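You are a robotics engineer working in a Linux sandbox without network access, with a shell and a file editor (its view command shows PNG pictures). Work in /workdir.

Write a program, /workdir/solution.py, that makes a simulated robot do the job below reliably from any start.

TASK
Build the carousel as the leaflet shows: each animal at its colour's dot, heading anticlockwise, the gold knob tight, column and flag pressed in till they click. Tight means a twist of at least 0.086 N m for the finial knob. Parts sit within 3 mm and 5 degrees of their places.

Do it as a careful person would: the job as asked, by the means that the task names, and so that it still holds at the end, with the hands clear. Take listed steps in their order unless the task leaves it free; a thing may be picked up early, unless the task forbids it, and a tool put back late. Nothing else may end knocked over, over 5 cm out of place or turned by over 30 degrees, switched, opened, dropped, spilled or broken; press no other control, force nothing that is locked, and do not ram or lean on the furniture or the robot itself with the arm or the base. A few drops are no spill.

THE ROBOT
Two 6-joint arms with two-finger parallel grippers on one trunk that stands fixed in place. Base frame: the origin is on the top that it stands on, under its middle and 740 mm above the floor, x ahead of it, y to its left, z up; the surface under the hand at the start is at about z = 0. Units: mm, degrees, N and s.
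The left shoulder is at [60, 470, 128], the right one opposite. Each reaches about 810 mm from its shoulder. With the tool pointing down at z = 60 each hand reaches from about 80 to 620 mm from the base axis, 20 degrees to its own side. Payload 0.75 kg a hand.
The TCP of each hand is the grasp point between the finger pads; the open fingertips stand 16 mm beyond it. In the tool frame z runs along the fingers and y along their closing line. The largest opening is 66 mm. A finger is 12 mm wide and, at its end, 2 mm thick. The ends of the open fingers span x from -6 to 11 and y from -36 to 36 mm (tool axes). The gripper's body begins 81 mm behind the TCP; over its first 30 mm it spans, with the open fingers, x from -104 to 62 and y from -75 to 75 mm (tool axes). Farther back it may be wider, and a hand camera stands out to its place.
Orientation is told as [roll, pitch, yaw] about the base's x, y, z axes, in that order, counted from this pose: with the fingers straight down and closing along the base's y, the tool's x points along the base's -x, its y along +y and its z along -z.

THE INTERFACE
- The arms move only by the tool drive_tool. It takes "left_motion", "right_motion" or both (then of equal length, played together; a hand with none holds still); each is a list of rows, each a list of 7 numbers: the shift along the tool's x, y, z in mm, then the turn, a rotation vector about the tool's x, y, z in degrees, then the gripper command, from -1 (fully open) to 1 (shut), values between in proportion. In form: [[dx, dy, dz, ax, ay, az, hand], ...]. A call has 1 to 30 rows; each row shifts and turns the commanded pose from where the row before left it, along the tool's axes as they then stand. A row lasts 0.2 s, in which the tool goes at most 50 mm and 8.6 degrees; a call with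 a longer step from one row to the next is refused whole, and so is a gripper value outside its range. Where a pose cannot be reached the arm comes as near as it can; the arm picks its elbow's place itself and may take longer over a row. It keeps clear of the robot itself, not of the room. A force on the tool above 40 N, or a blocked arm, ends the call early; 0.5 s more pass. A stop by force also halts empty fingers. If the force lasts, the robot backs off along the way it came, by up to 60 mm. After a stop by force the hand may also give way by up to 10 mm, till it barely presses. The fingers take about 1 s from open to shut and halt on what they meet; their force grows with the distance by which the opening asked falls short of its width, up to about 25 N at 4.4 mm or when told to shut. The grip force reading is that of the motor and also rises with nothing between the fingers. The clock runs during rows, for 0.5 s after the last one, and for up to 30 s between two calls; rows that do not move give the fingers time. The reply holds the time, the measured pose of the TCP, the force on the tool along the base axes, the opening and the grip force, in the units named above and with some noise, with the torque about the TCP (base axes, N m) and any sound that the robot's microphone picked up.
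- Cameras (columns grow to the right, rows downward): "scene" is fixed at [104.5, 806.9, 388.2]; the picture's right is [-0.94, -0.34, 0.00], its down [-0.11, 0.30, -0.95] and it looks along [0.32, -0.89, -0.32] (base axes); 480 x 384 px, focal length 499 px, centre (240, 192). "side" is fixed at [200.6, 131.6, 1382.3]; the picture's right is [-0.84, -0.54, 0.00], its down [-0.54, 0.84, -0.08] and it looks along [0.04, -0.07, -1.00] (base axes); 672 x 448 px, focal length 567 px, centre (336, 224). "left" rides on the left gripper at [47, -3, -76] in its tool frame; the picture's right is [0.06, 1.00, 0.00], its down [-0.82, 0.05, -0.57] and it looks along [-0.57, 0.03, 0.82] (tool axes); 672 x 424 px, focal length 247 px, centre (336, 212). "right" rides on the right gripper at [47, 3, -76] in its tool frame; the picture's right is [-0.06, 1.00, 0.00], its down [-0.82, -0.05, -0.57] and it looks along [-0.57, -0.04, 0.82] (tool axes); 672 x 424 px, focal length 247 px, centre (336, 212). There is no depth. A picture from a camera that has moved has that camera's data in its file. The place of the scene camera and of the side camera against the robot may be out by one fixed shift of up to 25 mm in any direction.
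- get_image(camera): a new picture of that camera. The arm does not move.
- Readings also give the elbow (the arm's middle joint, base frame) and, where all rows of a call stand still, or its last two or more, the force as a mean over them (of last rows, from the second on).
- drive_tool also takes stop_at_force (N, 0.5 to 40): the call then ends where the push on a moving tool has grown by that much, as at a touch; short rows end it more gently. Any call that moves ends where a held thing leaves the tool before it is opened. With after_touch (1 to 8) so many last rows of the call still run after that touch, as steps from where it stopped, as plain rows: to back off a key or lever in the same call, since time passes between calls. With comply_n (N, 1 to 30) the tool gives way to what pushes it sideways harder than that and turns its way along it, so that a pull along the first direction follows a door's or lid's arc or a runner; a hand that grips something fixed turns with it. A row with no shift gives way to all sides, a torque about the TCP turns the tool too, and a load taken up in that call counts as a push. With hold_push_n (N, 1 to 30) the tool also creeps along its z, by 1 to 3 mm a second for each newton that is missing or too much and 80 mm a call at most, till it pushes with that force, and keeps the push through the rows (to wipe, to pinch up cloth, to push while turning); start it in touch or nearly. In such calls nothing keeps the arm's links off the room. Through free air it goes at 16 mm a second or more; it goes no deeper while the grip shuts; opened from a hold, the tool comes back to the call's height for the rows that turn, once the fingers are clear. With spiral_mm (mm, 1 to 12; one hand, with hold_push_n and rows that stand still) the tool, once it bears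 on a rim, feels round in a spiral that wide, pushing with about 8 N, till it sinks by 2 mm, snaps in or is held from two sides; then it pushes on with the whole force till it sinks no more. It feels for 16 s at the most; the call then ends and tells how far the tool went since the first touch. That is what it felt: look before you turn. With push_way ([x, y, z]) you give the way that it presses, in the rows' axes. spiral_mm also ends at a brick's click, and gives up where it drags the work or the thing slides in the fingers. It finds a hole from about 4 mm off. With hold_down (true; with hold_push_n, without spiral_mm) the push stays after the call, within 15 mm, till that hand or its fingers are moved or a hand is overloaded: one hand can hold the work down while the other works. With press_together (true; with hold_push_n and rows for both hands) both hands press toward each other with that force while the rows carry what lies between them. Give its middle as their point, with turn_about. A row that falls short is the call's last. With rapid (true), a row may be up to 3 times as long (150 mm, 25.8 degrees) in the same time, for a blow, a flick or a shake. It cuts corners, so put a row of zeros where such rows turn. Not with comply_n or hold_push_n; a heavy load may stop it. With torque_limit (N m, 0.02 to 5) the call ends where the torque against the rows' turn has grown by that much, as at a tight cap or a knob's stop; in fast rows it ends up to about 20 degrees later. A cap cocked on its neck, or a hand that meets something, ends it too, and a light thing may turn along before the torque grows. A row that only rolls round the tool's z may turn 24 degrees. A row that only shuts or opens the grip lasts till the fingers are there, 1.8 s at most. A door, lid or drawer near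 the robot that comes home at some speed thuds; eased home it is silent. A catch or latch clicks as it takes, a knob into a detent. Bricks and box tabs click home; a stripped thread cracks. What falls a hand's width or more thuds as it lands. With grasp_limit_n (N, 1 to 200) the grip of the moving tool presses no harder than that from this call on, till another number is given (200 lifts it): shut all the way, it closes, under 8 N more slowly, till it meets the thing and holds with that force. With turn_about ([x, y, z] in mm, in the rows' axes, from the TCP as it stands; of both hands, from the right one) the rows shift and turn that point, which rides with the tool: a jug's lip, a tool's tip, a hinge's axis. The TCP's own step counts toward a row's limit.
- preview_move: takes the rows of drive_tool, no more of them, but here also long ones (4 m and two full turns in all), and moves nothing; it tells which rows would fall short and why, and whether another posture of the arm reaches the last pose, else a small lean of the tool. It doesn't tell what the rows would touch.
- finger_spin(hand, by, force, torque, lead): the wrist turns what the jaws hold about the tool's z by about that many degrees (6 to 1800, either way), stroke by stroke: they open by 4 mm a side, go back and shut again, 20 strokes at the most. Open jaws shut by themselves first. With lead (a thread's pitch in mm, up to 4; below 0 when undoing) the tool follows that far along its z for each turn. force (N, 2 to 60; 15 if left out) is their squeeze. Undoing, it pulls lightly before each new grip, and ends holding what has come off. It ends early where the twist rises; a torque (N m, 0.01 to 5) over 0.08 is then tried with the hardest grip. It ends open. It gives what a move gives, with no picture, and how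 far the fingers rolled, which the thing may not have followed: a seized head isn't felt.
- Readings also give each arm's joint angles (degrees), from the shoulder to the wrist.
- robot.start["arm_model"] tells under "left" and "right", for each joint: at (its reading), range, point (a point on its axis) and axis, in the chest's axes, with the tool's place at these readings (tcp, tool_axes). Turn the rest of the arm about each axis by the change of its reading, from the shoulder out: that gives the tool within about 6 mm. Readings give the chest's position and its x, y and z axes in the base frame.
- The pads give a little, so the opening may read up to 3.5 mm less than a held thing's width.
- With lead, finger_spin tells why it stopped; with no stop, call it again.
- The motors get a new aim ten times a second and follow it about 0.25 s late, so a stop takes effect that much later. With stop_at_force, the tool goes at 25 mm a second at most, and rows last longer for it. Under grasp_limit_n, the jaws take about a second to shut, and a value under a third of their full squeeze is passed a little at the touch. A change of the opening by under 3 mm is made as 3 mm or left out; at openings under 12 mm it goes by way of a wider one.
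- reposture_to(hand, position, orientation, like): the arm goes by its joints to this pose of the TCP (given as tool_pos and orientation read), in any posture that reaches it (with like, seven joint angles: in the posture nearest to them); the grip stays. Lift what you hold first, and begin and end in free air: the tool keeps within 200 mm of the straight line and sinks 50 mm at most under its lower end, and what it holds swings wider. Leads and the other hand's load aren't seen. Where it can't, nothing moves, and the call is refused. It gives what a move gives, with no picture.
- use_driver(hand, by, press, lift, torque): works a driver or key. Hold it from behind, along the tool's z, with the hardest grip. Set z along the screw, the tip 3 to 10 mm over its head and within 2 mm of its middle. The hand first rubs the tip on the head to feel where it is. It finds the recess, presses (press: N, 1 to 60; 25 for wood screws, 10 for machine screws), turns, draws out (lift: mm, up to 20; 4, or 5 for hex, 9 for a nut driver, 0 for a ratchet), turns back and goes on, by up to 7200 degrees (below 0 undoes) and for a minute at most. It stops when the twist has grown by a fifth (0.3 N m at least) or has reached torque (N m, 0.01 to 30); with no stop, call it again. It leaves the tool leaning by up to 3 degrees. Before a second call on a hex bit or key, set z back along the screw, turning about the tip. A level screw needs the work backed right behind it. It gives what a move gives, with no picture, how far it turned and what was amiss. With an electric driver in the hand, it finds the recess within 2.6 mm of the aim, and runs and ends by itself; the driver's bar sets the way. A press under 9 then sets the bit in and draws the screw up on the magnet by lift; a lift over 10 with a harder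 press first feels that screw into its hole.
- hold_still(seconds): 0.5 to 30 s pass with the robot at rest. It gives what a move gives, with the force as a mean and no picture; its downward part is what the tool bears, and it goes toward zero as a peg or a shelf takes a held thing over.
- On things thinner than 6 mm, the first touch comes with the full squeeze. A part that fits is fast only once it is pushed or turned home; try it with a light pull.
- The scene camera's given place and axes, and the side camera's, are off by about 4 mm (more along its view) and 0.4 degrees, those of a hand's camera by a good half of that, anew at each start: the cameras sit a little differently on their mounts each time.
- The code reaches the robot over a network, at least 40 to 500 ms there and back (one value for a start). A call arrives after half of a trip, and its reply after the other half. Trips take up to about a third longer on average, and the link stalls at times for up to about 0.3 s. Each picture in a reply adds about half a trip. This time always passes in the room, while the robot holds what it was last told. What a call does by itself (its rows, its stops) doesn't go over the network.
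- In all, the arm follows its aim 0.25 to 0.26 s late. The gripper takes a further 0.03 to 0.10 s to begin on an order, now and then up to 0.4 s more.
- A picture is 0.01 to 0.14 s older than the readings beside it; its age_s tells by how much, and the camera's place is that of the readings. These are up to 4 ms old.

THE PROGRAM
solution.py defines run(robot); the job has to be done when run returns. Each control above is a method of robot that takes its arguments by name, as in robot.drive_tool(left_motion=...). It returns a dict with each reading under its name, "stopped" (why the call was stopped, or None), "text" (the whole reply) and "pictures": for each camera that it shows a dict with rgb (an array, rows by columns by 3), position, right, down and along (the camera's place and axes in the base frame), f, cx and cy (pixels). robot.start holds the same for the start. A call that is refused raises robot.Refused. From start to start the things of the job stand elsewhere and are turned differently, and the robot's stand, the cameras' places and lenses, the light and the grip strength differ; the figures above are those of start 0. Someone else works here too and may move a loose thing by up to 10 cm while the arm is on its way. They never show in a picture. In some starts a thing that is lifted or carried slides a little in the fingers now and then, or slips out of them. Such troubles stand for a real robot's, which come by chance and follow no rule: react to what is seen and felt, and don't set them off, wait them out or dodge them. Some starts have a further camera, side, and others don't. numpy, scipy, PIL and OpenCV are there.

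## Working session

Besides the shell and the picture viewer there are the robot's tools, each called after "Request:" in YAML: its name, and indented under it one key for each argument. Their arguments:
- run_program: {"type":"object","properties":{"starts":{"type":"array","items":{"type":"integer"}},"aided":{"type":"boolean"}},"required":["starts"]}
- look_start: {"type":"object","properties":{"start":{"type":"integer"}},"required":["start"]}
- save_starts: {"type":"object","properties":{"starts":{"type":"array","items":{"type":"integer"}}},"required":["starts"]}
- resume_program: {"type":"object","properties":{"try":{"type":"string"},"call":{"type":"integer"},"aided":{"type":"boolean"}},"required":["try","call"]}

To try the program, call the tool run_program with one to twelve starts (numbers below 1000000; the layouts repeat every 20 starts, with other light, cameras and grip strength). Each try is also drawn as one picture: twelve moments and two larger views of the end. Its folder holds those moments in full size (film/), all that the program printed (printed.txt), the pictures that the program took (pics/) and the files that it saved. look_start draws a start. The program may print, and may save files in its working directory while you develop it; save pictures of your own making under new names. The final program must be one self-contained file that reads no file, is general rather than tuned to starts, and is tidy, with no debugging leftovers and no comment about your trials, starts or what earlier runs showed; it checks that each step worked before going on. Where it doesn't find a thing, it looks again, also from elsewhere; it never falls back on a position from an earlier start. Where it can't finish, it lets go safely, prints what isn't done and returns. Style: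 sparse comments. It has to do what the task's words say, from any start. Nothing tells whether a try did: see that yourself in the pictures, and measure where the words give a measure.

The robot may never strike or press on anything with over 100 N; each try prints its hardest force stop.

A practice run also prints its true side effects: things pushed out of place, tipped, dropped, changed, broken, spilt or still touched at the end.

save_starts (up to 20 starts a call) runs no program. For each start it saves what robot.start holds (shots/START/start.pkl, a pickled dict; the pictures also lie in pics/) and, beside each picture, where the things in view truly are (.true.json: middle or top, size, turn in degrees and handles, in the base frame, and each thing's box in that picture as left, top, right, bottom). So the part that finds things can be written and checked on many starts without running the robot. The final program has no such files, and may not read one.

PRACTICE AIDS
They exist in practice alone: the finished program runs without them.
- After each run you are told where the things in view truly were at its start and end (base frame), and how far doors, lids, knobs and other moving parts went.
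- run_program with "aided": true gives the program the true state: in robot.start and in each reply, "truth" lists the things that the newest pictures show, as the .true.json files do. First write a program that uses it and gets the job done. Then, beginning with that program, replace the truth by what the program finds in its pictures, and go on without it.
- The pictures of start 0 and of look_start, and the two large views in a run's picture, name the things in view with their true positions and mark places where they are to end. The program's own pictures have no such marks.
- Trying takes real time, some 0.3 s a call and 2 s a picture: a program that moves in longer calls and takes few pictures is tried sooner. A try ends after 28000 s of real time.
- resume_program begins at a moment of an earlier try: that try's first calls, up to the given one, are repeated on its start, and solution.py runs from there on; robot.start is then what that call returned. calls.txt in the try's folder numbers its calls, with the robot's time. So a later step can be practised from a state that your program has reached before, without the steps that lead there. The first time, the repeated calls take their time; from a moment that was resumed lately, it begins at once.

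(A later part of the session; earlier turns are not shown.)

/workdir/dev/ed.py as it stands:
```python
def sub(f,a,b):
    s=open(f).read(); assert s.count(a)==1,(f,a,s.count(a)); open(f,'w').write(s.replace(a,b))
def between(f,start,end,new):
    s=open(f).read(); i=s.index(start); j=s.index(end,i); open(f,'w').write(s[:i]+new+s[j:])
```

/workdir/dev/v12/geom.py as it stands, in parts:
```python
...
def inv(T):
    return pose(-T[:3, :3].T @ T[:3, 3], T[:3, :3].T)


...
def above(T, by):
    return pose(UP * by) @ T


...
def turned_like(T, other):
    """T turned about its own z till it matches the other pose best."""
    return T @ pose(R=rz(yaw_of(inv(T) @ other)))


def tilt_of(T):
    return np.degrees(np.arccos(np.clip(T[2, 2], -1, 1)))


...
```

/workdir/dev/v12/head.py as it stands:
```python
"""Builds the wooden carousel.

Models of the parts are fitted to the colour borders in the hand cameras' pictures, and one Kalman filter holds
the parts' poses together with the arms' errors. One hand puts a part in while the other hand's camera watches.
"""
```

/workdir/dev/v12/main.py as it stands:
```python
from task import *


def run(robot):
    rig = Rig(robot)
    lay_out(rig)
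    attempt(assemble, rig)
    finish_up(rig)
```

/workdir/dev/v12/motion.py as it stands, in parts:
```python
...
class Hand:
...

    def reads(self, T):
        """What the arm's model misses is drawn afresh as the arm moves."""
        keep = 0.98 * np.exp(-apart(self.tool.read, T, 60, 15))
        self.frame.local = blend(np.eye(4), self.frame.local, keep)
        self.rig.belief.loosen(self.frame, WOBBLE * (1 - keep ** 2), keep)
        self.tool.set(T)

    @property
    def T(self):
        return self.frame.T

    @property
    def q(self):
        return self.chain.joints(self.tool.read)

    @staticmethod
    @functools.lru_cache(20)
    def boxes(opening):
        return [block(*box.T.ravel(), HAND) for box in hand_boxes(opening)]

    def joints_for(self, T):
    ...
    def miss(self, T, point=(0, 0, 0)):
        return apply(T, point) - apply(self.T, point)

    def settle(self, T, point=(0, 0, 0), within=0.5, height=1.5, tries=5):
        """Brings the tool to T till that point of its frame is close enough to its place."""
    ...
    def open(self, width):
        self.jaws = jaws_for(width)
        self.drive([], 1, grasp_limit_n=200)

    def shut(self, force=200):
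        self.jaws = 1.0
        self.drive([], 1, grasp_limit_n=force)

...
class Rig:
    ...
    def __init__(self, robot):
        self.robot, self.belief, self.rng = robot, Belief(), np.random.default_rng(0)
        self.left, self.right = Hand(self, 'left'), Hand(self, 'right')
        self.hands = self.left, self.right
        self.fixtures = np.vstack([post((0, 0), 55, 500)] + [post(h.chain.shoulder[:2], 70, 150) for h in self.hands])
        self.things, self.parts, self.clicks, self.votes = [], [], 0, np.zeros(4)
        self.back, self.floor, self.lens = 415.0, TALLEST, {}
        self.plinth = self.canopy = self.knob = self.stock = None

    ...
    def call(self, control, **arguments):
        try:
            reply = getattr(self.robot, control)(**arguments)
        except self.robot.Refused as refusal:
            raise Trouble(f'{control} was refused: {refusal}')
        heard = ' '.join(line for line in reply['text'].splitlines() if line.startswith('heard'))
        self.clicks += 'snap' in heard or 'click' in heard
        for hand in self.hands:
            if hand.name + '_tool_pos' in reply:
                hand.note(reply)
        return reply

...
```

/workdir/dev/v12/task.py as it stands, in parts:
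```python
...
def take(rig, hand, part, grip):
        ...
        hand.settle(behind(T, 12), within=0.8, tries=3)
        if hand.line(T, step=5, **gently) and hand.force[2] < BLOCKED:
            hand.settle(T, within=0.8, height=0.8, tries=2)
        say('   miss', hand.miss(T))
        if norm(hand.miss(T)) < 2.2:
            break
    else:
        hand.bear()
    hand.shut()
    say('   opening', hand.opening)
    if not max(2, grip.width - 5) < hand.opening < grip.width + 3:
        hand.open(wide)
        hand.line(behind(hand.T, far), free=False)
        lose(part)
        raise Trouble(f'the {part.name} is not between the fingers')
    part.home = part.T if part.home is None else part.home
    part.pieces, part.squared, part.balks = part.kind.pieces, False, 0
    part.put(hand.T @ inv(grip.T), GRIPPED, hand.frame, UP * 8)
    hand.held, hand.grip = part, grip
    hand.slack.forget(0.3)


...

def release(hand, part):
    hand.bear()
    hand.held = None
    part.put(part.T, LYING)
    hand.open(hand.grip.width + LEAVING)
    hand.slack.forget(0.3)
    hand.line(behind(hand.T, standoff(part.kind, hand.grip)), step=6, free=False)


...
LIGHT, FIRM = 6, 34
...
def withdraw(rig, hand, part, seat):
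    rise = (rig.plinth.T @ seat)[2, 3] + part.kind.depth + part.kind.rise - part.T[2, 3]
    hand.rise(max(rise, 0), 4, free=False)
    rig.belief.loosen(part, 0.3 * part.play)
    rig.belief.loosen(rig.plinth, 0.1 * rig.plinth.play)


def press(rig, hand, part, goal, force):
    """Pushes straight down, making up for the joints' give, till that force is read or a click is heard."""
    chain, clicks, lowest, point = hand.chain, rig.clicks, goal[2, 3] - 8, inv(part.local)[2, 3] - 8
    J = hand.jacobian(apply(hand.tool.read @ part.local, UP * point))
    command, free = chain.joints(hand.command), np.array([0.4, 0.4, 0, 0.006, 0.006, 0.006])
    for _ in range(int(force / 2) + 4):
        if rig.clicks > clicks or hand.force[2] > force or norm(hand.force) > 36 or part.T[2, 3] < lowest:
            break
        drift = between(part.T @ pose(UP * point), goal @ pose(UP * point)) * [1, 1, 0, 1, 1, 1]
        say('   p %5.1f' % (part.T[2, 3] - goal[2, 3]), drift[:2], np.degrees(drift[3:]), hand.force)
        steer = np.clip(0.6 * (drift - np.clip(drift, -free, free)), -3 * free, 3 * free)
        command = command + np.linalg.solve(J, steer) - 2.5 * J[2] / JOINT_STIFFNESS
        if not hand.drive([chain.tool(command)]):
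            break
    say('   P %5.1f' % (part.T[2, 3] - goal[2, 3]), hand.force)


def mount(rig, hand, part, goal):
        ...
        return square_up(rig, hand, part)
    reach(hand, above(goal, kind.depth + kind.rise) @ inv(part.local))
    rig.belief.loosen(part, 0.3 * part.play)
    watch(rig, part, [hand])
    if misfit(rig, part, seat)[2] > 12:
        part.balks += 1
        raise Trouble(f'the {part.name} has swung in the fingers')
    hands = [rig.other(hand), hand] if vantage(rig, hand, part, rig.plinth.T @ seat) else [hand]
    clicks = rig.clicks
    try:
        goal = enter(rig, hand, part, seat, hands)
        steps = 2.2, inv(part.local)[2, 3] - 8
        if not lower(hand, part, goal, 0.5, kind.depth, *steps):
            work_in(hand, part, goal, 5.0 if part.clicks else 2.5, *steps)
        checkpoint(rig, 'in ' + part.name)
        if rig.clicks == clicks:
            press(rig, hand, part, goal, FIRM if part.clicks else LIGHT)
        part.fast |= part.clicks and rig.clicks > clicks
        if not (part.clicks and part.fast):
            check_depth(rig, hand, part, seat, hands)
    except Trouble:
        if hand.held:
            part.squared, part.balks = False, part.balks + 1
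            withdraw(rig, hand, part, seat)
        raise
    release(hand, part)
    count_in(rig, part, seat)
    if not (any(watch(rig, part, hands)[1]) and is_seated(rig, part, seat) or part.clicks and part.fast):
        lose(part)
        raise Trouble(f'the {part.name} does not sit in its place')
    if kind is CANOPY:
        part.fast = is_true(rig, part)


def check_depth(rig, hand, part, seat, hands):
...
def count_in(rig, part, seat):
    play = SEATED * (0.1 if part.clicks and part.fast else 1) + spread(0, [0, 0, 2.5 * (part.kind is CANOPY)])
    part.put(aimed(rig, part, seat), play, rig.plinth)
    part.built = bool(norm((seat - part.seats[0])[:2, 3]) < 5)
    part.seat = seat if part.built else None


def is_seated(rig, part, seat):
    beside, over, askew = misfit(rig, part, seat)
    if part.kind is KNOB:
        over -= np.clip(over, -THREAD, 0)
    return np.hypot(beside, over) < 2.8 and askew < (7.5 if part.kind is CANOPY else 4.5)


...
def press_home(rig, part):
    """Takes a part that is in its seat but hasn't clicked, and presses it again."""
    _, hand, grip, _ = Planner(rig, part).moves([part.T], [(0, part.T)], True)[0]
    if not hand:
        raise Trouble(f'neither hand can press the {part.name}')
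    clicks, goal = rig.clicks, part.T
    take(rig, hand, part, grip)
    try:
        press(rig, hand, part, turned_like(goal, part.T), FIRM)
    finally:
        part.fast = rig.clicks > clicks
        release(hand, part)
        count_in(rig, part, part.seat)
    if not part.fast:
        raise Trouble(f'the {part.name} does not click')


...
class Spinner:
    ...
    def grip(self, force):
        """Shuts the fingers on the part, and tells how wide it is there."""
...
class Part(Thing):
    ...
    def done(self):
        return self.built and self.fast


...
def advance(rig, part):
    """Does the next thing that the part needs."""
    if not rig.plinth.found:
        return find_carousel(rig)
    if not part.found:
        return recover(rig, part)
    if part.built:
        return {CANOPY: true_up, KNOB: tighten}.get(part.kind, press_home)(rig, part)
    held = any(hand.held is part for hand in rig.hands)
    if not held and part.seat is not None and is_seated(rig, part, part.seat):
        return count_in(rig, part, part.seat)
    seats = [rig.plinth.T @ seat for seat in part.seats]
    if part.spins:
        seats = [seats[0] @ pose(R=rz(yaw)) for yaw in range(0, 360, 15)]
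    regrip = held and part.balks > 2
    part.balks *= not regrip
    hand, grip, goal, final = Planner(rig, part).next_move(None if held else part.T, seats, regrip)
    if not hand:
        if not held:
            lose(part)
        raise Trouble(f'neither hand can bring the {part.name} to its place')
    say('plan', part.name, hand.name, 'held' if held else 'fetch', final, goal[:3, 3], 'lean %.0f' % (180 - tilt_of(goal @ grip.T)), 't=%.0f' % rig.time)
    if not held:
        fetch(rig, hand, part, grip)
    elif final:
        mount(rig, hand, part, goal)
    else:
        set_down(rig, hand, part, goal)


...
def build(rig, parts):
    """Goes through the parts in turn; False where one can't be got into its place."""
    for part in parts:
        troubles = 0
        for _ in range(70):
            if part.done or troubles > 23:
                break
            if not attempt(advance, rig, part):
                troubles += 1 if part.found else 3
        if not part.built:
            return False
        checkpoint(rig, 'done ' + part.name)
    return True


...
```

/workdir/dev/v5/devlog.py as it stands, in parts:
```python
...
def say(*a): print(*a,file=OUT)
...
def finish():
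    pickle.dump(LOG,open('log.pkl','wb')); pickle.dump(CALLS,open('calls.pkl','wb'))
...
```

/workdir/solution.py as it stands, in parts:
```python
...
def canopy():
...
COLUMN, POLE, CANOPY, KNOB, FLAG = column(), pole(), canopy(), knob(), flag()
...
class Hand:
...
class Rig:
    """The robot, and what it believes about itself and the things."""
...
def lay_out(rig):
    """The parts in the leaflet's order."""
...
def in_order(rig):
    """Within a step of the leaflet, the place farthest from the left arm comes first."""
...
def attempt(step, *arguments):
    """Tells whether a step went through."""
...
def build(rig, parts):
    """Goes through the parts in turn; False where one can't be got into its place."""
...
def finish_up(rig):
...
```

```bash
cd /workdir/dev; export OMP_NUM_THREADS=1 OPENBLAS_NUM_THREADS=1; PYTHONPATH=. python3 - <<'EOF'
from ed import *
sub('motion.py', "self.things, self.parts, self.clicks, self.votes = [], [], 0, np.zeros(4)", "self.things, self.parts, self.votes = [], [], np.zeros(4)")
sub('motion.py', "self.plinth = self.canopy = self.knob = self.stock = None", "self.plinth = self.canopy = self.knob = self.stock = self.pressed = None")
sub('motion.py', "        self.clicks += 'snap' in heard or 'click' in heard\n", "        if self.pressed and ('snap' in heard or 'click' in heard):\n            self.pressed.fast = True\n")
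sub('task.py', "chain, clicks, lowest, point = hand.chain, rig.clicks, goal[2, 3] - 8, inv(part.local)[2, 3] - 8", "chain, lowest, point = hand.chain, goal[2, 3] - 8, inv(part.local)[2, 3] - 8")
sub('task.py', "if rig.clicks > clicks or hand.force[2] > force", "if part.latched or hand.force[2] > force")
sub('task.py', "def press(rig, hand, part, goal, force):", "def press(hand, part, goal, force):")
sub('task.py', "    clicks = rig.clicks\n    try:\n        goal = enter", "    try:\n        goal = enter")
between('task.py', "        if rig.clicks == clicks:\n", "    release(hand, part)\n    count_in(rig, part, seat)\n", '''        press(hand, part, goal, FIRM if part.clicks else LIGHT)
        if not part.latched:
            check_depth(rig, hand, part, seat, hands)
    except Trouble:
        if not part.latched:
            if hand.held:
                part.squared, part.balks = False, part.balks + 1
                withdraw(rig, hand, part, seat)
            raise
''')
sub('task.py', "is_seated(rig, part, seat) or part.clicks and part.fast):", "is_seated(rig, part, seat) or part.latched):")
sub('task.py', "(0.1 if part.clicks and part.fast else 1)", "(0.1 if part.latched else 1)")
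sub('task.py', "    clicks, goal = rig.clicks, part.T\n", "    goal = part.T\n")
sub('task.py', "        press(rig, hand, part, turned_like(goal, part.T), FIRM)\n    finally:\n        part.fast = rig.clicks > clicks\n", "        press(hand, part, turned_like(goal, part.T), FIRM)\n    finally:\n")
sub('task.py', "    @property\n    def done(self):", "    @property\n    def latched(self):\n        return self.clicks and self.fast\n\n    @property\n    def done(self):")
sub('task.py', '''    """Does the next thing that the part needs."""\n''', '''    """Does the next thing that the part needs."""\n    if part.clicks:\n        rig.pressed = part\n''')
sub('task.py', "troubles += 1 if part.found else 3", "troubles += 1 if part.found and not part.built else 3")
sub('task.py', "    hand.shut()\n    say('   opening', hand.opening)\n", '''    hand.shut()
    say('   opening', hand.opening)
    if hand.opening > grip.width + 3 and tilt_of(T) > 0 and tilt_of(part.T) < 45:
        # The fingertips may have caught a wider step just below.
        hand.open(wide)
        hand.settle(above(hand.T, 3), within=0.8, height=0.8, tries=2)
        hand.shut()
        say('   opening, higher', hand.opening, hand.miss(T))
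''')
sub('task.py', " and tilt_of(T) > 0 and tilt_of(part.T) < 45:", " and tilt_of(part.T) < 45:")
EOF
diff v12/task.py task.py; diff v12/motion.py motion.py; grep -n "rig.clicks\|press(rig" x*.py devlog.py | head; cat xm.py; cat x13.py; cat build.py
```

```text
176a177,182
>     if hand.opening > grip.width + 3 and tilt_of(part.T) < 45:
>         # The fingertips may have caught a wider step just below.
>         hand.open(wide)
>         hand.settle(above(hand.T, 3), within=0.8, height=0.8, tries=2)
>         hand.shut()
>         say('   opening, higher', hand.opening, hand.miss(T))
396c402
< def press(rig, hand, part, goal, force):
---
> def press(hand, part, goal, force):
398c404
<     chain, clicks, lowest, point = hand.chain, rig.clicks, goal[2, 3] - 8, inv(part.local)[2, 3] - 8
---
>     chain, lowest, point = hand.chain, goal[2, 3] - 8, inv(part.local)[2, 3] - 8
402c408
<         if rig.clicks > clicks or hand.force[2] > force or norm(hand.force) > 36 or part.T[2, 3] < lowest:
---
>         if part.latched or hand.force[2] > force or norm(hand.force) > 36 or part.T[2, 3] < lowest:
424d429
<     clicks = rig.clicks
431,434c436,437
<         if rig.clicks == clicks:
<             press(rig, hand, part, goal, FIRM if part.clicks else LIGHT)
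<         part.fast |= part.clicks and rig.clicks > clicks
<         if not (part.clicks and part.fast):
---
>         press(hand, part, goal, FIRM if part.clicks else LIGHT)
>         if not part.latched:
437,440c440,444
<         if hand.held:
<             part.squared, part.balks = False, part.balks + 1
<             withdraw(rig, hand, part, seat)
<         raise
---
>         if not part.latched:
>             if hand.held:
>                 part.squared, part.balks = False, part.balks + 1
>                 withdraw(rig, hand, part, seat)
>             raise
443c447
<     if not (any(watch(rig, part, hands)[1]) and is_seated(rig, part, seat) or part.clicks and part.fast):
---
>     if not (any(watch(rig, part, hands)[1]) and is_seated(rig, part, seat) or part.latched):
465c469
<     play = SEATED * (0.1 if part.clicks and part.fast else 1) + spread(0, [0, 0, 2.5 * (part.kind is CANOPY)])
---
>     play = SEATED * (0.1 if part.latched else 1) + spread(0, [0, 0, 2.5 * (part.kind is CANOPY)])
493c497
<     clicks, goal = rig.clicks, part.T
---
>     goal = part.T
496c500
<         press(rig, hand, part, turned_like(goal, part.T), FIRM)
---
>         press(hand, part, turned_like(goal, part.T), FIRM)
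498d501
<         part.fast = rig.clicks > clicks
669a673,676
>     def latched(self):
>         return self.clicks and self.fast
> 
>     @property
704a712,713
>     if part.clicks:
>         rig.pressed = part
752c761
<                 troubles += 1 if part.found else 3
---
>                 troubles += 1 if part.found and not part.built else 3
376c376
<         self.things, self.parts, self.clicks, self.votes = [], [], 0, np.zeros(4)
---
>         self.things, self.parts, self.votes = [], [], np.zeros(4)
378c378
<         self.plinth = self.canopy = self.knob = self.stock = None
---
>         self.plinth = self.canopy = self.knob = self.stock = self.pressed = None
389c389,390
<         self.clicks += 'snap' in heard or 'click' in heard
---
>         if self.pressed and ('snap' in heard or 'click' in heard):
>             self.pressed.fast = True
x8.py:59:    clicks=rig.clicks
x8.py:61:        if rig.clicks>clicks: break
from devlog import *
_sq=square_up
def square_up(rig,hand,column):
    _sq(rig,hand,column); say('   squared'); 
def run(robot):
    try:
        rig=Rig(robot); lay_out(rig); assemble(rig); finish_up(rig); say('END t=%.0f'%rig.time,[p.name for p in rig.parts if not p.done])
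    except Exception:
        import traceback; say('CRASH',traceback.format_exc()); print('CRASH')
    finally: finish()
from devlog import *
FORCE={}
_follow=Hand.follow
def follow(self,path,*a,**k):
    p=self.held
    if p and len(path)>9 and FORCE.get(p.name,0)>0 and getattr(self,'travelling',0):
        FORCE[p.name]-=1; n=int(len(path)*self.rig.lab.uniform(.1,.6))+1
        _follow(self,path[:n],rest=0); say('FORCED drop',p.name,self.name,p.middle,'t=%.0f'%self.rig.time)
        self.open(self.opening+14); self.drive([],2); self.shut()
        say('FORCED drop failed')
        return _follow(self,path[n:],*a,**k)
    return _follow(self,path,*a,**k)
Hand.follow=follow
_travel=Hand.travel
def travel(self,*a,**k):
    self.travelling=1
    try: return _travel(self,*a,**k)
    finally: self.travelling=0
Hand.travel=travel
_recover=recover
def recover(rig,part):
    say('RECOVER',part.name,'t=%.0f'%rig.time)
    try: _recover(rig,part)
    finally: say('RECOVERED',part.name,part.found,part.middle,'yaw %.0f tilt %.0f'%(yaw_of(part.T),tilt_of(part.T)),'t=%.0f'%rig.time); truth(rig,part.name)
def some(rig,part):
    troubles=0
    for _ in range(40):
        if part.done or troubles>6 or part.kind is CANOPY and part.built: break
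        troubles+=not attempt(advance,rig,part)
    say('RESULT',part.name,part.built,'troubles',troubles,'t=%.0f'%rig.time); checkpoint(rig,'done '+part.name)
    for h in rig.hands:
        if h.held: attempt(put_aside,rig,h)
    return part.built
def run(robot):
    try:
        L=layout_of(robot); rig=Rig(robot); rig.lab=np.random.default_rng(L); lay_out(rig)
        if any(attempt(survey,rig) for _ in range(3)):
            checkpoint(rig,'survey'); parts=in_order(rig)
            if L%2:
                FORCE.update(canopy=1,knob=1,flag=1,column=L%4==1)
                all(some(rig,p) for p in parts[:1]+parts[9:10]) and (some(rig,parts[10]) and some(rig,parts[11]))
            else:
                FORCE.update(tiger=1,turtle=1,tapir=1,elephant=1,pole=2)
                for p in parts[1:7]: some(rig,p)
        finish_up(rig); say('END t=%.0f'%rig.time)
    except Exception:
        import traceback; say('CRASH',traceback.format_exc()); print('CRASH')
    finally: finish()
"python3 build.py dev | final | files... : joins the modules into ../solution.py"
import sys,re,ast,collections
def body(f):
    s=open(f).read()
    return re.sub(r'^from (geom|kin|kit|world|motion|sight|plan|task|devlog) import \*\n+','',s,flags=re.M).strip('\n')
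base='geom kin kit world motion sight plan task'.split(); a=sys.argv[1:]; final=a[0]=='final'
files=base+['main'] if final else base+['devlog',(a+['xm'])[1]] if a[0]=='dev' else a
s='\n\n\n'.join(body(f+'.py') for f in files)+'\n'
if final:
    s=open('head.py').read()+''.join(l for l in s.splitlines(True) if not (l.strip().startswith(('say(','checkpoint(')) or l.rstrip().endswith('# dbg')))
    tree=ast.parse(s); used=collections.Counter(re.findall(r'[A-Za-z_]\w*',s))
    print('used once:',[w for n in ast.walk(tree) for w in ([n.name] if isinstance(n,(ast.FunctionDef,ast.ClassDef)) else [n.id] if isinstance(n,ast.Name) and isinstance(n.ctx,ast.Store) else [n.attr] if isinstance(n,ast.Attribute) and isinstance(n.ctx,ast.Store) else []) if used[w]==1])
    for fn in ast.walk(tree):
        if isinstance(fn,ast.FunctionDef):
            N=[n for n in ast.walk(fn) if isinstance(n,ast.Name)]; idle=({n.id for n in N if isinstance(n.ctx,ast.Store)}|{x.arg for x in fn.args.args})-{n.id for n in N if isinstance(n.ctx,ast.Load)}-{'_','self'}
            if idle: print('idle in',fn.name,idle)
    print('long:',[i+1 for i,l in enumerate(s.splitlines()) if len(l)>120],'lines',s.count('\n'),'leftovers',re.findall(r'say\(|truth|checkpoint|dbg',s))
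open(a[1] if final and len(a)>1 else '../solution.py','w').write(s)
```

```bash
cd /workdir; for d in runs/02[0-9]_* runs/030_*; do n=$(grep -c "canopy is still\|knob is not between\|knob does not get\|canopy is not between\|does not click\|can stand over" $d/printed.txt 2>/dev/null); [ "${n:-0}" -gt 0 ] && echo $d $n $(grep "canopy is still\|knob is not between\|knob does not get\|canopy is not between\|does not click\|can stand over" $d/printed.txt | sort | uniq -c | tr '\n' ';'); done; cd dev; cat devlog.py; export OMP_NUM_THREADS=1 OPENBLAS_NUM_THREADS=1; python3 build.py final /tmp/new.py; (SOL=/tmp/new.py timeout 550 python3 mock.py 12 2>&1 | tail -5) & (SOL=/tmp/new.py timeout 550 python3 mock.py 3 2>&1 | tail -5); wait
```

```text
runs/021_start168 1 1 trouble: the canopy is still turned;
runs/021_start173 1 1 trouble: the canopy is still turned;
runs/021_start179 2 2 trouble: the canopy is still turned;
runs/030_start252 24 24 trouble: the column does not click;
from task import *
import pickle,time
np.set_printoptions(suppress=True,linewidth=170,precision=2)
LOG=[]; CALLS=[]; OUT=open('out.txt','w',buffering=1)
def say(*a): print(*a,file=OUT)
KINDS=[PLINTH,COLUMN,POLE,CANOPY,KNOB,FLAG,*ANIMALS.values()]
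class Saver(pickle.Pickler):
    def persistent_id(s,o):
        if o is s.robot: return 'robot'
        if isinstance(o,Kind): return 'k%d'%KINDS.index(o)
        if isinstance(o,Grip): return ('g',o.T,o.width,o.cost,o.final)
        if isinstance(o,(Cone,Plate)):
            for i,k in enumerate(KINDS):
                for j,p in enumerate(k.pieces+k.holder):
                    if p is o: return ('p',i,j)
        if isinstance(o,View): return ('v',o.f,o.centre,o.corner)
        if isinstance(o,type) and o.__name__ in globals() and o.__module__==Rig.__module__: return ('c',o.__name__)
class Loader(pickle.Unpickler):
    def persistent_load(s,i):
        if isinstance(i,str): return s.robot if i=='robot' else KINDS[int(i[1:])]
        if i[0]=='c': return globals()[i[1]]
        if i[0]=='g': return Grip(*i[1:])
        if i[0]=='p': return (KINDS[i[1]].pieces+KINDS[i[1]].holder)[i[2]]
        v=View.__new__(View); v.f,v.centre,v.corner=i[1:]; return v
def checkpoint(rig,tag):
    say('== checkpoint',rig.n,tag,'t=%.0f'%rig.time,'real %.0f'%(time.time()-T0))
    with open('cp%d.pkl'%rig.n,'wb') as f: s=Saver(f); s.robot=rig.robot; s.dump(rig)
def restore(robot,path):
    s=Loader(open(path,'rb')); s.robot=robot; return s.load()
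T0=time.time()
import builtins; builtins.say,builtins.checkpoint=say,checkpoint
def finish():
    pickle.dump(LOG,open('log.pkl','wb')); pickle.dump(CALLS,open('calls.pkl','wb'))
_call=Rig.call
def call(self,control,**k):
    r=_call(self,control,**k)
    self.n=getattr(self,'n',0)+1
    if 'time' in r: self.time=r['time']; self.last={a:b for a,b in r.items() if a!='pictures'}
    if 'truth' in r: self.truth=r['truth']
    ex=[l for l in r['text'].split('\n') if not l.startswith(('left_','right_','chest','time','left joints','right joints','taken','stops so far'))]
    if ex: say('   #%d'%self.n,ex)
    if control=='get_image': LOG.append(dict(n=self.n,tag=getattr(self,'tag',''),rep=dict(r,pictures={a:dict(b,rgb=None) for a,b in r['pictures'].items()}),last=getattr(self,'last',None),fits=[]))
    return r
Rig.call=call
_drive=Hand.drive
def drive(self,*a,**k):
    r=_drive(self,*a,**k); l=self.rig.last
    CALLS.append((self.rig.n,self.name,self.chain.joints(self.command),self.q,self.force,np.array(l[self.name+'_wrist_torque']),r)); return r
Hand.drive=drive
_fit=Fit.__init__
def fit_init(self,*a,**k):
    _fit(self,*a,**k); Fit.last=self; Fit.all.append(self)
Fit.__init__=fit_init; Fit.all=[]
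_view=Rig.view
def view_(self,hand):
    v=_view(self,hand); v.log=LOG[-1]; return v
Rig.view=view_
def state(rig,view): view.log.update(cam=view.node.T,tools={x.name:(x.T,x.opening) for x in rig.hands},things={t.name+(str(i) if t.name=='pole' else ''):t.T for i,t in enumerate(rig.things) if t.found})
_see=see
def see(rig,view,thing,*a,**k):
    T0=thing.T; Fit.all=[]; r=_see(rig,view,thing,*a,**k); f=([x for x in Fit.all if hasattr(x,'shock')] or Fit.all or [Fit.last])[0]; d=between(T0,thing.T); Fit.all=[]
    if r is False or r and (thing.kind is PLINTH or not thing.built or f.shock>20): say('     see #%d'%view.log['n'],[h.name for h in rig.hands if h.camera is view.node][0][0],thing.name,r,f.count,round(f.quality,2),d[:3],np.degrees(d[3:]),'chi %.0f'%getattr(f,'shock',-1),'gain %.2f'%f.gain if hasattr(f,'gain') else '')
    if hasattr(f,'good'): view.log['fits'].append((thing.name,view.project(apply(thing.T if r else f.T,f.edges.X)),f.good))
    state(rig,view)
    return r
_spot=spot
def spot(rig,view,thing,*a,**k):
    Fit.all=[]; t0=time.time(); r=_spot(rig,view,thing,*a,**k)
    say('     spot #%d'%LOG[-1]['n'],thing.name,r,thing.middle,'yaw %.0f tilt %.0f'%(yaw_of(thing.T),tilt_of(thing.T)),[(f.count,round(float(f.quality),2)) for f in Fit.all],'%.1fs'%(time.time()-t0))
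    if Fit.all:
        f=max(Fit.all,key=lambda f:f.quality*f.count/(f.count+8))
        if hasattr(f,'good'): view.log['fits'].append((thing.name,view.project(apply(thing.T if r else f.T,f.edges.X)),f.good))
    Fit.all=[]; state(rig,view); return r
_orient=orient
def orient(rig,view,p):
    _orient(rig,view,p); say('     votes',rig.votes,round(yaw_of(p.T),1))
LAY={0: [298, 32, 169], 1: [322, 47, -22], 2: [363, 27, -28], 3: [346, 40, 75], 4: [290, 69, 105], 5: [253, 78, -15], 6: [294, 52, 73], 7: [315, 77, -168], 8: [353, 15, 86], 9: [340, 36, 36], 10: [248, -52, -15], 11: [200, 91, -99], 12: [318, 13, 178], 13: [319, -36, -175], 14: [349, 41, 152], 15: [271, 34, 20], 16: [322, 4, -164], 17: [352, -12, 29], 18: [323, 30, -17], 19: [275, 33, -79]}
def layout_of(robot):
    p=[t for t in robot.start['truth'] if 'plinth' in t['name']][0]['centre']
    return min(LAY,key=lambda n:np.hypot(LAY[n][0]-p[0],LAY[n][1]-p[1]))

def truth(rig,name):
    for t in getattr(rig,'truth',[]):
        if name in t['name']: say('   TRUE',name,t['centre'],'yaw',t['yaw'],'tilt',t['tilt'])
_route=Space.route
def route(self,start,goal,opening,margin):
    r=_route(self,start,goal,opening,margin); h=self.hand
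    if r is not None:
        G=[self.gap(h.tool.model(h.chain.tool(a+(b-a)*s))[0],opening) for a,b in zip(r,r[1:]) for s in np.linspace(0,1,40)]
        if min(G)<min(G[0],G[-1],margin)-4: say('   TIGHT ROUTE',h.name,len(r),'%.1f ends %.1f %.1f'%(min(G),G[0],G[-1]))
    return r
Space.route=route
used once: ['run', '__len__']
idle in paint_at {'X'}
long: [] lines 2417 leftovers []
the carousel is built
layout 3 seed 0 t=1365 calls 820 cpu 107 seated 12 fast 3 knocks 0
the carousel is built
layout 12 seed 0 t=1376 calls 820 cpu 110 seated 12 fast 3 knocks 0
```

```bash
cd /workdir/dev; cat > x15.py <<'EOF'
from devlog import *
_take=take
def take(rig,hand,part,grip):
    if part.kind in (FLAG,COLUMN) and not hasattr(part,'lab'): part.lab=1; hand.sink=3 if part.kind is FLAG else 5
    _take(rig,hand,part,grip); say('TOOK',part.name,hand.opening)
_shut=Hand.shut
def shut(self,*a):
    if getattr(self,'sink',0):
        d,self.sink=self.sink,0; self.settle(above(self.T,-d),within=.8,height=.8,tries=2); say('SUNK',d)
    _shut(self,*a)
Hand.shut=shut
def run(robot):
    try:
        rig=Rig(robot); lay_out(rig)
        if any(attempt(survey,rig) for _ in range(3)):
            parts=in_order(rig); build(rig,parts[:1])
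            for _ in range(8):
                if not rig.canopy.built: attempt(advance,rig,rig.canopy)
            build(rig,parts[10:])
        finish_up(rig); say('END t=%.0f'%rig.time,[(p.name,p.built,p.fast) for p in parts[:1]+parts[9:]])
    except Exception:
        import traceback; say('CRASH',traceback.format_exc()); print('CRASH')
    finally: finish()
EOF
python3 build.py dev x15; python3 -c "import ast;ast.parse(open('../solution.py').read())"
```

```text
(no output)
```

Request:
run_program:
  starts: [252,258,243,223]
  aided: true

```text
start 252: the program ran to its end; ended at 632 s after 449 calls; force stops 0; side effects: none; picture: runs/033_start252/film.png
truly, at the start (base frame, mm): carousel plinth middle [318.0, 13.0, 20.0], turned 178.0 degrees; wooden elephant middle [264.0, 357.0, 37.0], turned -94.0 degrees; wooden tiger middle [257.0, 251.0, 37.0], turned -94.0 degrees; wooden turtle middle [329.0, 354.0, 33.0], turned -94.0 degrees; wooden tapir middle [322.0, 243.0, 36.0], turned -94.0 degrees; striped pole middle [415.0, 380.0, 63.0], turned 176.0 degrees; striped pole middle [412.0, 324.0, 63.0], turned 176.0 degrees; striped pole middle [408.0, 269.0, 63.0], turned 176.0 degrees; striped pole middle [405.0, 213.0, 63.0], turned 176.0 degrees; carousel canopy middle [347.0, -259.0, 24.0], turned -159.0 degrees; centre column middle [213.0, -183.0, 82.0], turned -79.0 degrees; finial knob middle [211.0, -265.0, 16.0], turned -169.0 degrees; pennant flag middle [237.0, -345.0, 28.0], turned -79.0 degrees; carousel parts tray middle [309.0, -246.0, 10.0], turned -79.0 degrees; carousel leaflet middle [597.0, 30.0, 133.0], turned -90.0 degrees; carousel parts tray middle [340.0, 301.0, 13.0], turned -94.0 degrees
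truly, at the end (base frame, mm): carousel plinth middle [317.0, 10.0, 20.0], turned 177.0 degrees; wooden elephant middle [264.0, 357.0, 37.0], turned -94.0 degrees; wooden tiger middle [257.0, 251.0, 37.0], turned -94.0 degrees; wooden turtle middle [329.0, 354.0, 33.0], turned -94.0 degrees; wooden tapir middle [322.0, 243.0, 36.0], turned -94.0 degrees; striped pole middle [415.0, 380.0, 63.0], turned 176.0 degrees; striped pole middle [412.0, 324.0, 63.0], turned 176.0 degrees; striped pole middle [408.0, 269.0, 63.0], turned 176.0 degrees; striped pole middle [405.0, 213.0, 63.0], turned 176.0 degrees; carousel canopy middle [317.0, 9.0, 145.0], turned -94.0 degrees; centre column middle [317.0, 10.0, 100.0], turned -92.0 degrees; finial knob middle [317.0, 10.0, 177.0], turned -146.0 degrees; pennant flag middle [321.0, 18.0, 206.0], turned 67.0 degrees; carousel parts tray middle [309.0, -246.0, 10.0], turned -79.0 degrees; carousel parts tray middle [340.0, 301.0, 13.0], turned -94.0 degrees
not done: tiger, turtle, tapir, elephant, pole, pole, pole, pole

start 258: the program ran to its end; ended at 660 s after 428 calls; force stops 0; side effects: none; picture: runs/033_start258/film.png
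truly, at the start (base frame, mm): carousel plinth middle [323.0, 30.0, 20.0], turned -17.0 degrees; wooden elephant middle [242.0, 361.0, 37.0], turned -90.0 degrees; wooden tiger middle [242.0, 255.0, 37.0], turned -90.0 degrees; wooden turtle middle [307.0, 362.0, 33.0], turned -90.0 degrees; wooden tapir middle [307.0, 251.0, 36.0], turned -90.0 degrees; striped pole middle [392.0, 394.0, 63.0], turned 180.0 degrees; striped pole middle [392.0, 338.0, 63.0], turned 180.0 degrees; striped pole middle [392.0, 282.0, 63.0], turned 180.0 degrees; striped pole middle [392.0, 226.0, 63.0], turned 180.0 degrees; carousel canopy middle [358.0, -280.0, 24.0], turned -169.0 degrees; centre column middle [240.0, -182.0, 82.0], turned -89.0 degrees; finial knob middle [224.0, -262.0, 16.0], turned -179.0 degrees; pennant flag middle [235.0, -346.0, 28.0], turned -89.0 degrees; carousel parts tray middle [322.0, 310.0, 13.0], turned -90.0 degrees; carousel parts tray middle [324.0, -261.0, 10.0], turned -89.0 degrees; carousel leaflet middle [585.0, 21.0, 133.0], turned -91.0 degrees
truly, at the end (base frame, mm): carousel plinth middle [322.0, 28.0, 20.0], turned -19.0 degrees; wooden elephant middle [242.0, 361.0, 37.0], turned -90.0 degrees; wooden tiger middle [242.0, 255.0, 37.0], turned -90.0 degrees; wooden turtle middle [307.0, 362.0, 33.0], turned -90.0 degrees; wooden tapir middle [307.0, 251.0, 36.0], turned -90.0 degrees; striped pole middle [392.0, 394.0, 63.0], turned 180.0 degrees; striped pole middle [392.0, 338.0, 63.0], turned 180.0 degrees; striped pole middle [392.0, 282.0, 63.0], turned 180.0 degrees; striped pole middle [392.0, 226.0, 63.0], turned 180.0 degrees; carousel canopy middle [322.0, 27.0, 145.0], turned -109.0 degrees; centre column middle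 [322.0, 28.0, 100.0], turned -109.0 degrees; finial knob middle [322.0, 28.0, 177.0], turned 174.0 degrees; pennant flag middle [328.0, 34.0, 206.0], turned 48.0 degrees; carousel parts tray middle [322.0, 310.0, 13.0], turned -90.0 degrees; carousel parts tray middle [323.0, -261.0, 10.0], turned -89.0 degrees
not done: tiger, turtle, tapir, elephant, pole, pole, pole, pole

start 243: the program ran to its end; ended at 596 s after 401 calls; force stops 0; side effects: none; picture: runs/033_start243/film.png
truly, at the start (base frame, mm): carousel plinth middle [346.0, 40.0, 20.0], turned 75.0 degrees; wooden elephant middle [242.0, 361.0, 37.0], turned -90.0 degrees; wooden tiger middle [242.0, 255.0, 37.0], turned -90.0 degrees; wooden turtle middle [307.0, 362.0, 33.0], turned -90.0 degrees; wooden tapir middle [307.0, 251.0, 36.0], turned -90.0 degrees; striped pole middle [392.0, 394.0, 63.0], turned 180.0 degrees; striped pole middle [392.0, 338.0, 63.0], turned 180.0 degrees; striped pole middle [392.0, 282.0, 63.0], turned 180.0 degrees; striped pole middle [392.0, 226.0, 63.0], turned 180.0 degrees; carousel canopy middle [353.0, -274.0, 24.0], turned -166.0 degrees; centre column middle [230.0, -183.0, 82.0], turned -86.0 degrees; finial knob middle [218.0, -264.0, 16.0], turned -176.0 degrees; pennant flag middle [235.0, -347.0, 28.0], turned -86.0 degrees; carousel parts tray middle [322.0, 310.0, 13.0], turned -90.0 degrees; carousel parts tray middle [318.0, -256.0, 10.0], turned -86.0 degrees; carousel leaflet middle [589.0, 70.0, 133.0], turned -89.0 degrees
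truly, at the end (base frame, mm): carousel plinth middle [346.0, 40.0, 20.0], turned 75.0 degrees; wooden elephant middle [242.0, 361.0, 37.0], turned -90.0 degrees; wooden tiger middle [242.0, 255.0, 37.0], turned -90.0 degrees; wooden turtle middle [307.0, 362.0, 33.0], turned -90.0 degrees; wooden tapir middle [307.0, 251.0, 36.0], turned -90.0 degrees; striped pole middle [392.0, 394.0, 63.0], turned 180.0 degrees; striped pole middle [392.0, 338.0, 63.0], turned 180.0 degrees; striped pole middle [392.0, 282.0, 63.0], turned 180.0 degrees; striped pole middle [392.0, 226.0, 63.0], turned 180.0 degrees; carousel canopy middle [346.0, 39.0, 145.0], turned 169.0 degrees; centre column middle [346.0, 40.0, 100.0], turned -104.0 degrees; finial knob middle [346.0, 40.0, 177.0], turned 64.0 degrees; pennant flag middle [351.0, 47.0, 206.0], turned 52.0 degrees; carousel parts tray middle [322.0, 310.0, 13.0], turned -90.0 degrees; carousel parts tray middle [318.0, -257.0, 10.0], turned -85.0 degrees
trouble: the knob does not show over its place
not done: tiger, turtle, tapir, elephant, pole, pole, pole, pole, canopy (in place, but not fast)

start 223: the program ran to its end; ended at 845 s after 449 calls; force stops 0; side effects: none; picture: runs/033_start223/film.png
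truly, at the start (base frame, mm): carousel plinth middle [346.0, 40.0, 20.0], turned 75.0 degrees; wooden elephant middle [242.0, 361.0, 37.0], turned -90.0 degrees; wooden tiger middle [242.0, 255.0, 37.0], turned -90.0 degrees; wooden turtle middle [307.0, 362.0, 33.0], turned -90.0 degrees; wooden tapir middle [307.0, 251.0, 36.0], turned -90.0 degrees; striped pole middle [392.0, 394.0, 63.0], turned 180.0 degrees; striped pole middle [392.0, 338.0, 63.0], turned 180.0 degrees; striped pole middle [392.0, 282.0, 63.0], turned 180.0 degrees; striped pole middle [392.0, 226.0, 63.0], turned 180.0 degrees; carousel canopy middle [353.0, -274.0, 24.0], turned -166.0 degrees; centre column middle [230.0, -183.0, 82.0], turned -86.0 degrees; finial knob middle [218.0, -264.0, 16.0], turned -176.0 degrees; pennant flag middle [235.0, -347.0, 28.0], turned -86.0 degrees; carousel parts tray middle [322.0, 310.0, 13.0], turned -90.0 degrees; carousel parts tray middle [318.0, -256.0, 10.0], turned -86.0 degrees; carousel leaflet middle [589.0, 70.0, 133.0], turned -89.0 degrees
truly, at the end (base frame, mm): carousel plinth middle [343.0, 43.0, 20.0], turned 74.0 degrees; wooden elephant middle [242.0, 361.0, 37.0], turned -90.0 degrees; wooden tiger middle [242.0, 255.0, 37.0], turned -90.0 degrees; wooden turtle middle [307.0, 362.0, 33.0], turned -90.0 degrees; wooden tapir middle [307.0, 251.0, 36.0], turned -90.0 degrees; striped pole middle [392.0, 394.0, 63.0], turned 180.0 degrees; striped pole middle [392.0, 338.0, 63.0], turned 180.0 degrees; striped pole middle [392.0, 282.0, 63.0], turned 180.0 degrees; striped pole middle [392.0, 226.0, 63.0], turned 180.0 degrees; carousel canopy middle [344.0, 43.0, 145.0], turned 165.0 degrees; centre column middle [343.0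, 43.0, 100.0], turned -106.0 degrees; finial knob middle [343.0, 43.0, 177.0], turned 55.0 degrees; pennant flag middle [349.0, 50.0, 206.0], turned 53.0 degrees; carousel parts tray middle [322.0, 310.0, 13.0], turned -90.0 degrees; carousel parts tray middle [318.0, -256.0, 10.0], turned -86.0 degrees
trouble: the knob does not show over its place
trouble: the flag is not between the fingers
not done: tiger, turtle, tapir, elephant, pole, pole, pole, pole
```

```bash
cd /workdir; cp dev/v12/solution_new.py solution.py; for s in 252 258 243 223; do echo == $s; grep -n "SUNK\|TOOK\|higher\|heard\|TROUBLE\|END\|CRASH\|   P " runs/033_start$s/out.txt | cut -c1-170; done; n=$(grep -n "plan flag" runs/033_start223/out.txt | head -1 | cut -d: -f1); sed -n "$n,+60p" runs/033_start223/out.txt | cut -c1-190
```

```text
== 252
59:SUNK 5
61:TOOK column 10.6
131:   #100 ['heard: snap']
132:   P  -0.5 [ 1.9  2.  26. ]
142:TOOK canopy 31.5
203:   P  -0.1 [-3.3 -6.8  7.2]
215:TOOK knob 26.9
253:   P   0.2 [5.5 8.8 7.5]
412:SUNK 3
414:   opening, higher 3.7 [-0.1  -1.89  1.45]
415:TOOK flag 3.7
456:   #442 ['heard: snap']
457:   P   0.5 [-0.4 -0.1  7.3]
461:END t=632 [('column', True, True), ('canopy', True, np.True_), ('knob', True, np.True_), ('flag', True, True)]
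== 258
59:SUNK 5
61:TOOK column 10.5
127:   P  -8.4 [-0.5 -1.1 16.3]
141:TOOK column 10.5
149:   #126 ['heard: snap']
150:   P  -4.9 [ 2.8 -6.1 20. ]
157:TOOK canopy 32.4
219:   P  -0.4 [-3.2 -5.6  8.6]
232:TOOK knob 28.9
260:   P  -0.0 [ 2.1  3.8 10.3]
385:SUNK 3
387:   opening, higher 3.5 [ 0.74 -0.84 -0.22]
388:TOOK flag 3.5
434:   #421 ['heard: snap']
435:   P  -0.2 [ 1.  -0.5 19.3]
441:END t=660 [('column', True, True), ('canopy', True, np.True_), ('knob', True, np.True_), ('flag', True, True)]
== 243
59:SUNK 5
61:   opening, higher 10.6 [-0.67 -0.17  1.85]
62:TOOK column 10.6
126:   #99 ['heard: snap']
127:   P  -1.1 [-1.7 -3.1 11. ]
137:TOOK canopy 32.3
201:   P  -0.3 [-4.2 -6.3  6.4]
214:TOOK knob 28.7
227:TROUBLE the knob does not show over its place
263:   P  -0.1 [5.3 8.7 9.1]
373:SUNK 3
375:   opening, higher 3.6 [-0.07 -1.99 -1.73]
376:TOOK flag 3.6
419:   #393 ['heard: snap']
420:   P  -0.2 [-3.1 -3.7 21.8]
424:END t=596 [('column', True, True), ('canopy', True, np.False_), ('knob', True, np.True_), ('flag', True, True)]
== 223
60:SUNK 5
62:   opening, higher 10.7 [ 0.28 -1.13  2.34]
63:TOOK column 10.7
126:   #101 ['heard: snap']
127:   P  -1.1 [ 0.2  1.  18.6]
137:TOOK canopy 32.2
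204:   P  -0.4 [-3.5 -4.4  7. ]
217:TOOK knob 28.1
232:TROUBLE the knob does not show over its place
264:   P  -0.5 [ 1.8  4.2 11. ]
399:SUNK 3
401:   opening, higher 14.5 [-0.27 -0.11 -2.02]
402:TROUBLE the flag is not between the fingers
414:   opening, higher 3.8 [ 0.4   0.37 -4.28]
415:TOOK flag 3.8
454:   #442 ['heard: snap']
455:   P   0.4 [ 1.9  4.3 12.1]
459:END t=844 [('column', True, True), ('canopy', True, np.True_), ('knob', True, np.True_), ('flag', True, True)]
plan flag right fetch True [344.35  43.   181.27] lean 30 t=699
     see #381 r flag True 90 0.59 [ 0.67 -0.01 -0.86] [-0.    0.09  0.06] chi 3 
     see #383 r flag True 98 0.63 [ 0.26 -0.05 -0.55] [-0.02 -0.02  0.14] chi 3 
   miss [ 0.14  0.16 -0.2 ]
SUNK 3
   opening 14.5
   opening, higher 14.5 [-0.27 -0.11 -2.02]
TROUBLE the flag is not between the fingers
     spot #397 flag True [ 237.88 -338.68   24.96] yaw -74 tilt 0 [(57, 0.82), (57, 0.84), (57, 0.82), (63, 0.59), (56, 0.82), (62, 0.58), (57, 0.84), (58, 0.79), (60, 0.57), (63, 0.56), (62
     see #399 r flag True 73 0.77 [0.64 0.32 0.09] [ 0.06 -0.    0.13] chi 1 
     see #401 r plinth True 153 0.56 [ 0.05 -0.03 -0.01] [-0.   -0.    0.02] chi 1 
     see #401 r turtle True 122 0.93 [0.21 0.99 0.31] [-0.03 -0.09 -8.47] chi 92 gain 0.38
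     see #401 r tapir True 74 0.62 [-0.21  0.07  0.11] [-0.01  0.02 -0.09] chi 1 
     see #401 r flag True 65 0.86 [-1.21 -0.08  0.84] [ 0.   -0.03  0.14] chi 4 
plan flag right fetch True [344.62  42.95 181.26] lean 30 t=752
     see #405 r flag True 94 0.56 [ 0.26  0.08 -0.3 ] [-0.02  0.05 -0.03] chi 1 
     see #407 r flag True 97 0.55 [ 0.09 -0.03 -0.09] [-0.02  0.03 -0.03] chi 4 
   miss [-0.65 -0.04  0.1 ]
   opening 14.5
   opening, higher 3.8 [ 0.4   0.37 -4.28]
TOOK flag 3.8
     see #417 r flag True 52 0.69 [-0.75  0.72 -4.02] [ 0.08  0.29 -0.05] chi 5 
plan flag right held True [344.7   42.95 181.27] lean 30 t=782
     see #420 r flag True 50 0.74 [-1.2  -2.11  1.46] [-3.09  1.39  0.15] chi 4 
   misfit [-4.22 -3.96 24.87] [-3.85  1.9  -0.01]
   hover room 37.7 gap 30.0
     see #423 l plinth True 59 0.88 [-0.12 -0.03  0.  ] [-0.    0.    0.13] chi 5 
     see #423 l flag True 49 0.53 [0.3  0.41 0.25] [ 2.29 -1.53 -0.36] chi 6 
     see #424 r flag True 48 0.79 [-0.03 -0.06  0.02] [-0.14  0.03 -0.07] chi 0 
   misfit [-1.42 -0.72 16.63] [ 1.61 -1.32  0.  ]
   hover room 34.0 gap 28.8
     see #426 l plinth True 58 0.86 [-0.03 -0.02  0.  ] [-0.    0.    0.05] chi 3 
     see #426 l flag True 48 0.6 [ 0.12  0.2  -0.  ] [ 0.73 -0.44 -0.36] chi 8 
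     see #427 r flag True 52 0.73 [-0.02 -0.16  0.07] [-0.33 -0.07 -0.28] chi 7 
   misfit [-0.88 -2.73 12.48] [ 0.03 -0.07  0.  ]
   hover room 36.1 gap 14.8
== checkpoint 427 hover flag t=805 real 870
   TRUE flag [349.0, 47.0, 218.0] yaw 49.0 tilt 1
   TRUE plinth [343.0, 43.0, 20.0] yaw 74.0 tilt 0
   .   4.9 r  2.8 t  0.6 F -3.2
   .   4.2 r  2.1 t  0.8 F -2.5
   .   4.0 r  1.9 t  0.8 F -1.4
   .   4.2 r  0.8 t  0.9 F 0.7
   .   2.7 r  0.9 t  0.8 F -0.3
   .   2.6 r  0.7 t  0.7 F 0.3
   .   2.6 r -0.4 t -0.0 F 2.1
   .   2.3 r -0.5 t -0.0 F 1.2
   .   2.2 r -1.1 t -0.0 F 2.0
   .   1.5 r -1.6 t -0.1 F 3.0
   .  -0.7 r -1.1 t -0.3 F 2.5
   .  -0.8 r -2.1 t -0.1 F 11.5
   wriggle 1.0
   .  -6.0 r -1.3 t  0.2 F 6.0
   .  -6.0 r -1.1 t -0.0 F 6.0
   .  -6.0 r -1.1 t -0.0 F 6.0
== checkpoint 439 in flag t=824 real 891
   p   1.6 [-0.54 -0.98] [-0.12  0.51 -0.1 ] [1.6 3.7 6. ]
   p   1.5 [-0.22 -0.77] [-0.2   0.24  0.05] [0.3 1.  5.4]
   p   1.5 [-0.22 -0.67] [-0.2   0.24  0.05] [0.5 2.3 7.3]
   #442 ['heard: snap']
   P   0.4 [ 1.9  4.3 12.1]
```

```bash
cd /workdir/dev; export OMP_NUM_THREADS=1 OPENBLAS_NUM_THREADS=1; PYTHONPATH=. python3 - <<'EOF'
from ed import *
between('task.py', "    hand.shut()\n    say('   opening', hand.opening)\n    if hand.opening > grip.width + 3", "    if not max(2, grip.width - 5) < hand.opening", '''    hand.shut()
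    say('   opening', hand.opening)
    for _ in range(2):
        if hand.opening > grip.width + 3 and tilt_of(part.T) < 45:
            # The fingertips may have caught a wider step just below.
            hand.open(wide)
            hand.settle(above(hand.T, 3), within=0.8, height=0.8, tries=2)
            hand.shut()
            say('   opening, higher', hand.opening, hand.miss(T))
''')
EOF
python3 build.py final; mkdir -p v13; cp geom.py kin.py kit.py world.py motion.py sight.py plan.py task.py head.py main.py v13/; cp ../solution.py v13/solution_new.py; diff v12/solution_new.py ../solution.py; md5sum ../solution.py; (timeout 550 python3 mock.py 18 2>&1 | tail -5) & (timeout 550 python3 mock.py 11 1 0.02 2>&1 | tail -8); wait
```

```text
used once: ['run', '__len__']
idle in paint_at {'X'}
long: [] lines 2418 leftovers []
1245c1245
<         self.things, self.parts, self.clicks, self.votes = [], [], 0, np.zeros(4)
---
>         self.things, self.parts, self.votes = [], [], np.zeros(4)
1247c1247
<         self.plinth = self.canopy = self.knob = self.stock = None
---
>         self.plinth = self.canopy = self.knob = self.stock = self.pressed = None
1258c1258,1259
<         self.clicks += 'snap' in heard or 'click' in heard
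---
>         if self.pressed and ('snap' in heard or 'click' in heard):
>             self.pressed.fast = True
1793a1795,1800
>     for _ in range(2):
>         if hand.opening > grip.width + 3 and tilt_of(part.T) < 45:
>             # The fingertips may have caught a wider step just below.
>             hand.open(wide)
>             hand.settle(above(hand.T, 3), within=0.8, height=0.8, tries=2)
>             hand.shut()
2004c2011
< def press(rig, hand, part, goal, force):
---
> def press(hand, part, goal, force):
2006c2013
<     chain, clicks, lowest, point = hand.chain, rig.clicks, goal[2, 3] - 8, inv(part.local)[2, 3] - 8
---
>     chain, lowest, point = hand.chain, goal[2, 3] - 8, inv(part.local)[2, 3] - 8
2010c2017
<         if rig.clicks > clicks or hand.force[2] > force or norm(hand.force) > 36 or part.T[2, 3] < lowest:
---
>         if part.latched or hand.force[2] > force or norm(hand.force) > 36 or part.T[2, 3] < lowest:
2030d2036
<     clicks = rig.clicks
2036,2039c2042,2043
<         if rig.clicks == clicks:
<             press(rig, hand, part, goal, FIRM if part.clicks else LIGHT)
<         part.fast |= part.clicks and rig.clicks > clicks
<         if not (part.clicks and part.fast):
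---
>         press(hand, part, goal, FIRM if part.clicks else LIGHT)
>         if not part.latched:
2042,2045c2046,2050
<         if hand.held:
<             part.squared, part.balks = False, part.balks + 1
<             withdraw(rig, hand, part, seat)
<         raise
---
>         if not part.latched:
>             if hand.held:
>                 part.squared, part.balks = False, part.balks + 1
>                 withdraw(rig, hand, part, seat)
>             raise
2048c2053
<     if not (any(watch(rig, part, hands)[1]) and is_seated(rig, part, seat) or part.clicks and part.fast):
---
>     if not (any(watch(rig, part, hands)[1]) and is_seated(rig, part, seat) or part.latched):
2070c2075
<     play = SEATED * (0.1 if part.clicks and part.fast else 1) + spread(0, [0, 0, 2.5 * (part.kind is CANOPY)])
---
>     play = SEATED * (0.1 if part.latched else 1) + spread(0, [0, 0, 2.5 * (part.kind is CANOPY)])
2097c2102
<     clicks, goal = rig.clicks, part.T
---
>     goal = part.T
2100c2105
<         press(rig, hand, part, turned_like(goal, part.T), FIRM)
---
>         press(hand, part, turned_like(goal, part.T), FIRM)
2102d2106
<         part.fast = rig.clicks > clicks
2267a2272,2275
>     def latched(self):
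>         return self.clicks and self.fast
> 
>     @property
2302a2311,2312
>     if part.clicks:
>         rig.pressed = part
2348c2358
<                 troubles += 1 if part.found else 3
---
>                 troubles += 1 if part.found and not part.built else 3
f1090f7b66639347ad986a27844f35e5  ../solution.py
the carousel is built
layout 18 seed 0 t=1386 calls 824 cpu 104 seated 12 fast 3 knocks 0
MOCK fell flag [ 152.65095996 -223.71747267    7.72060725] tilt 90
trouble: the flag slipped out
the carousel is built
layout 11 seed 1 t=1449 calls 845 cpu 145 seated 12 fast 3 knocks 0
```

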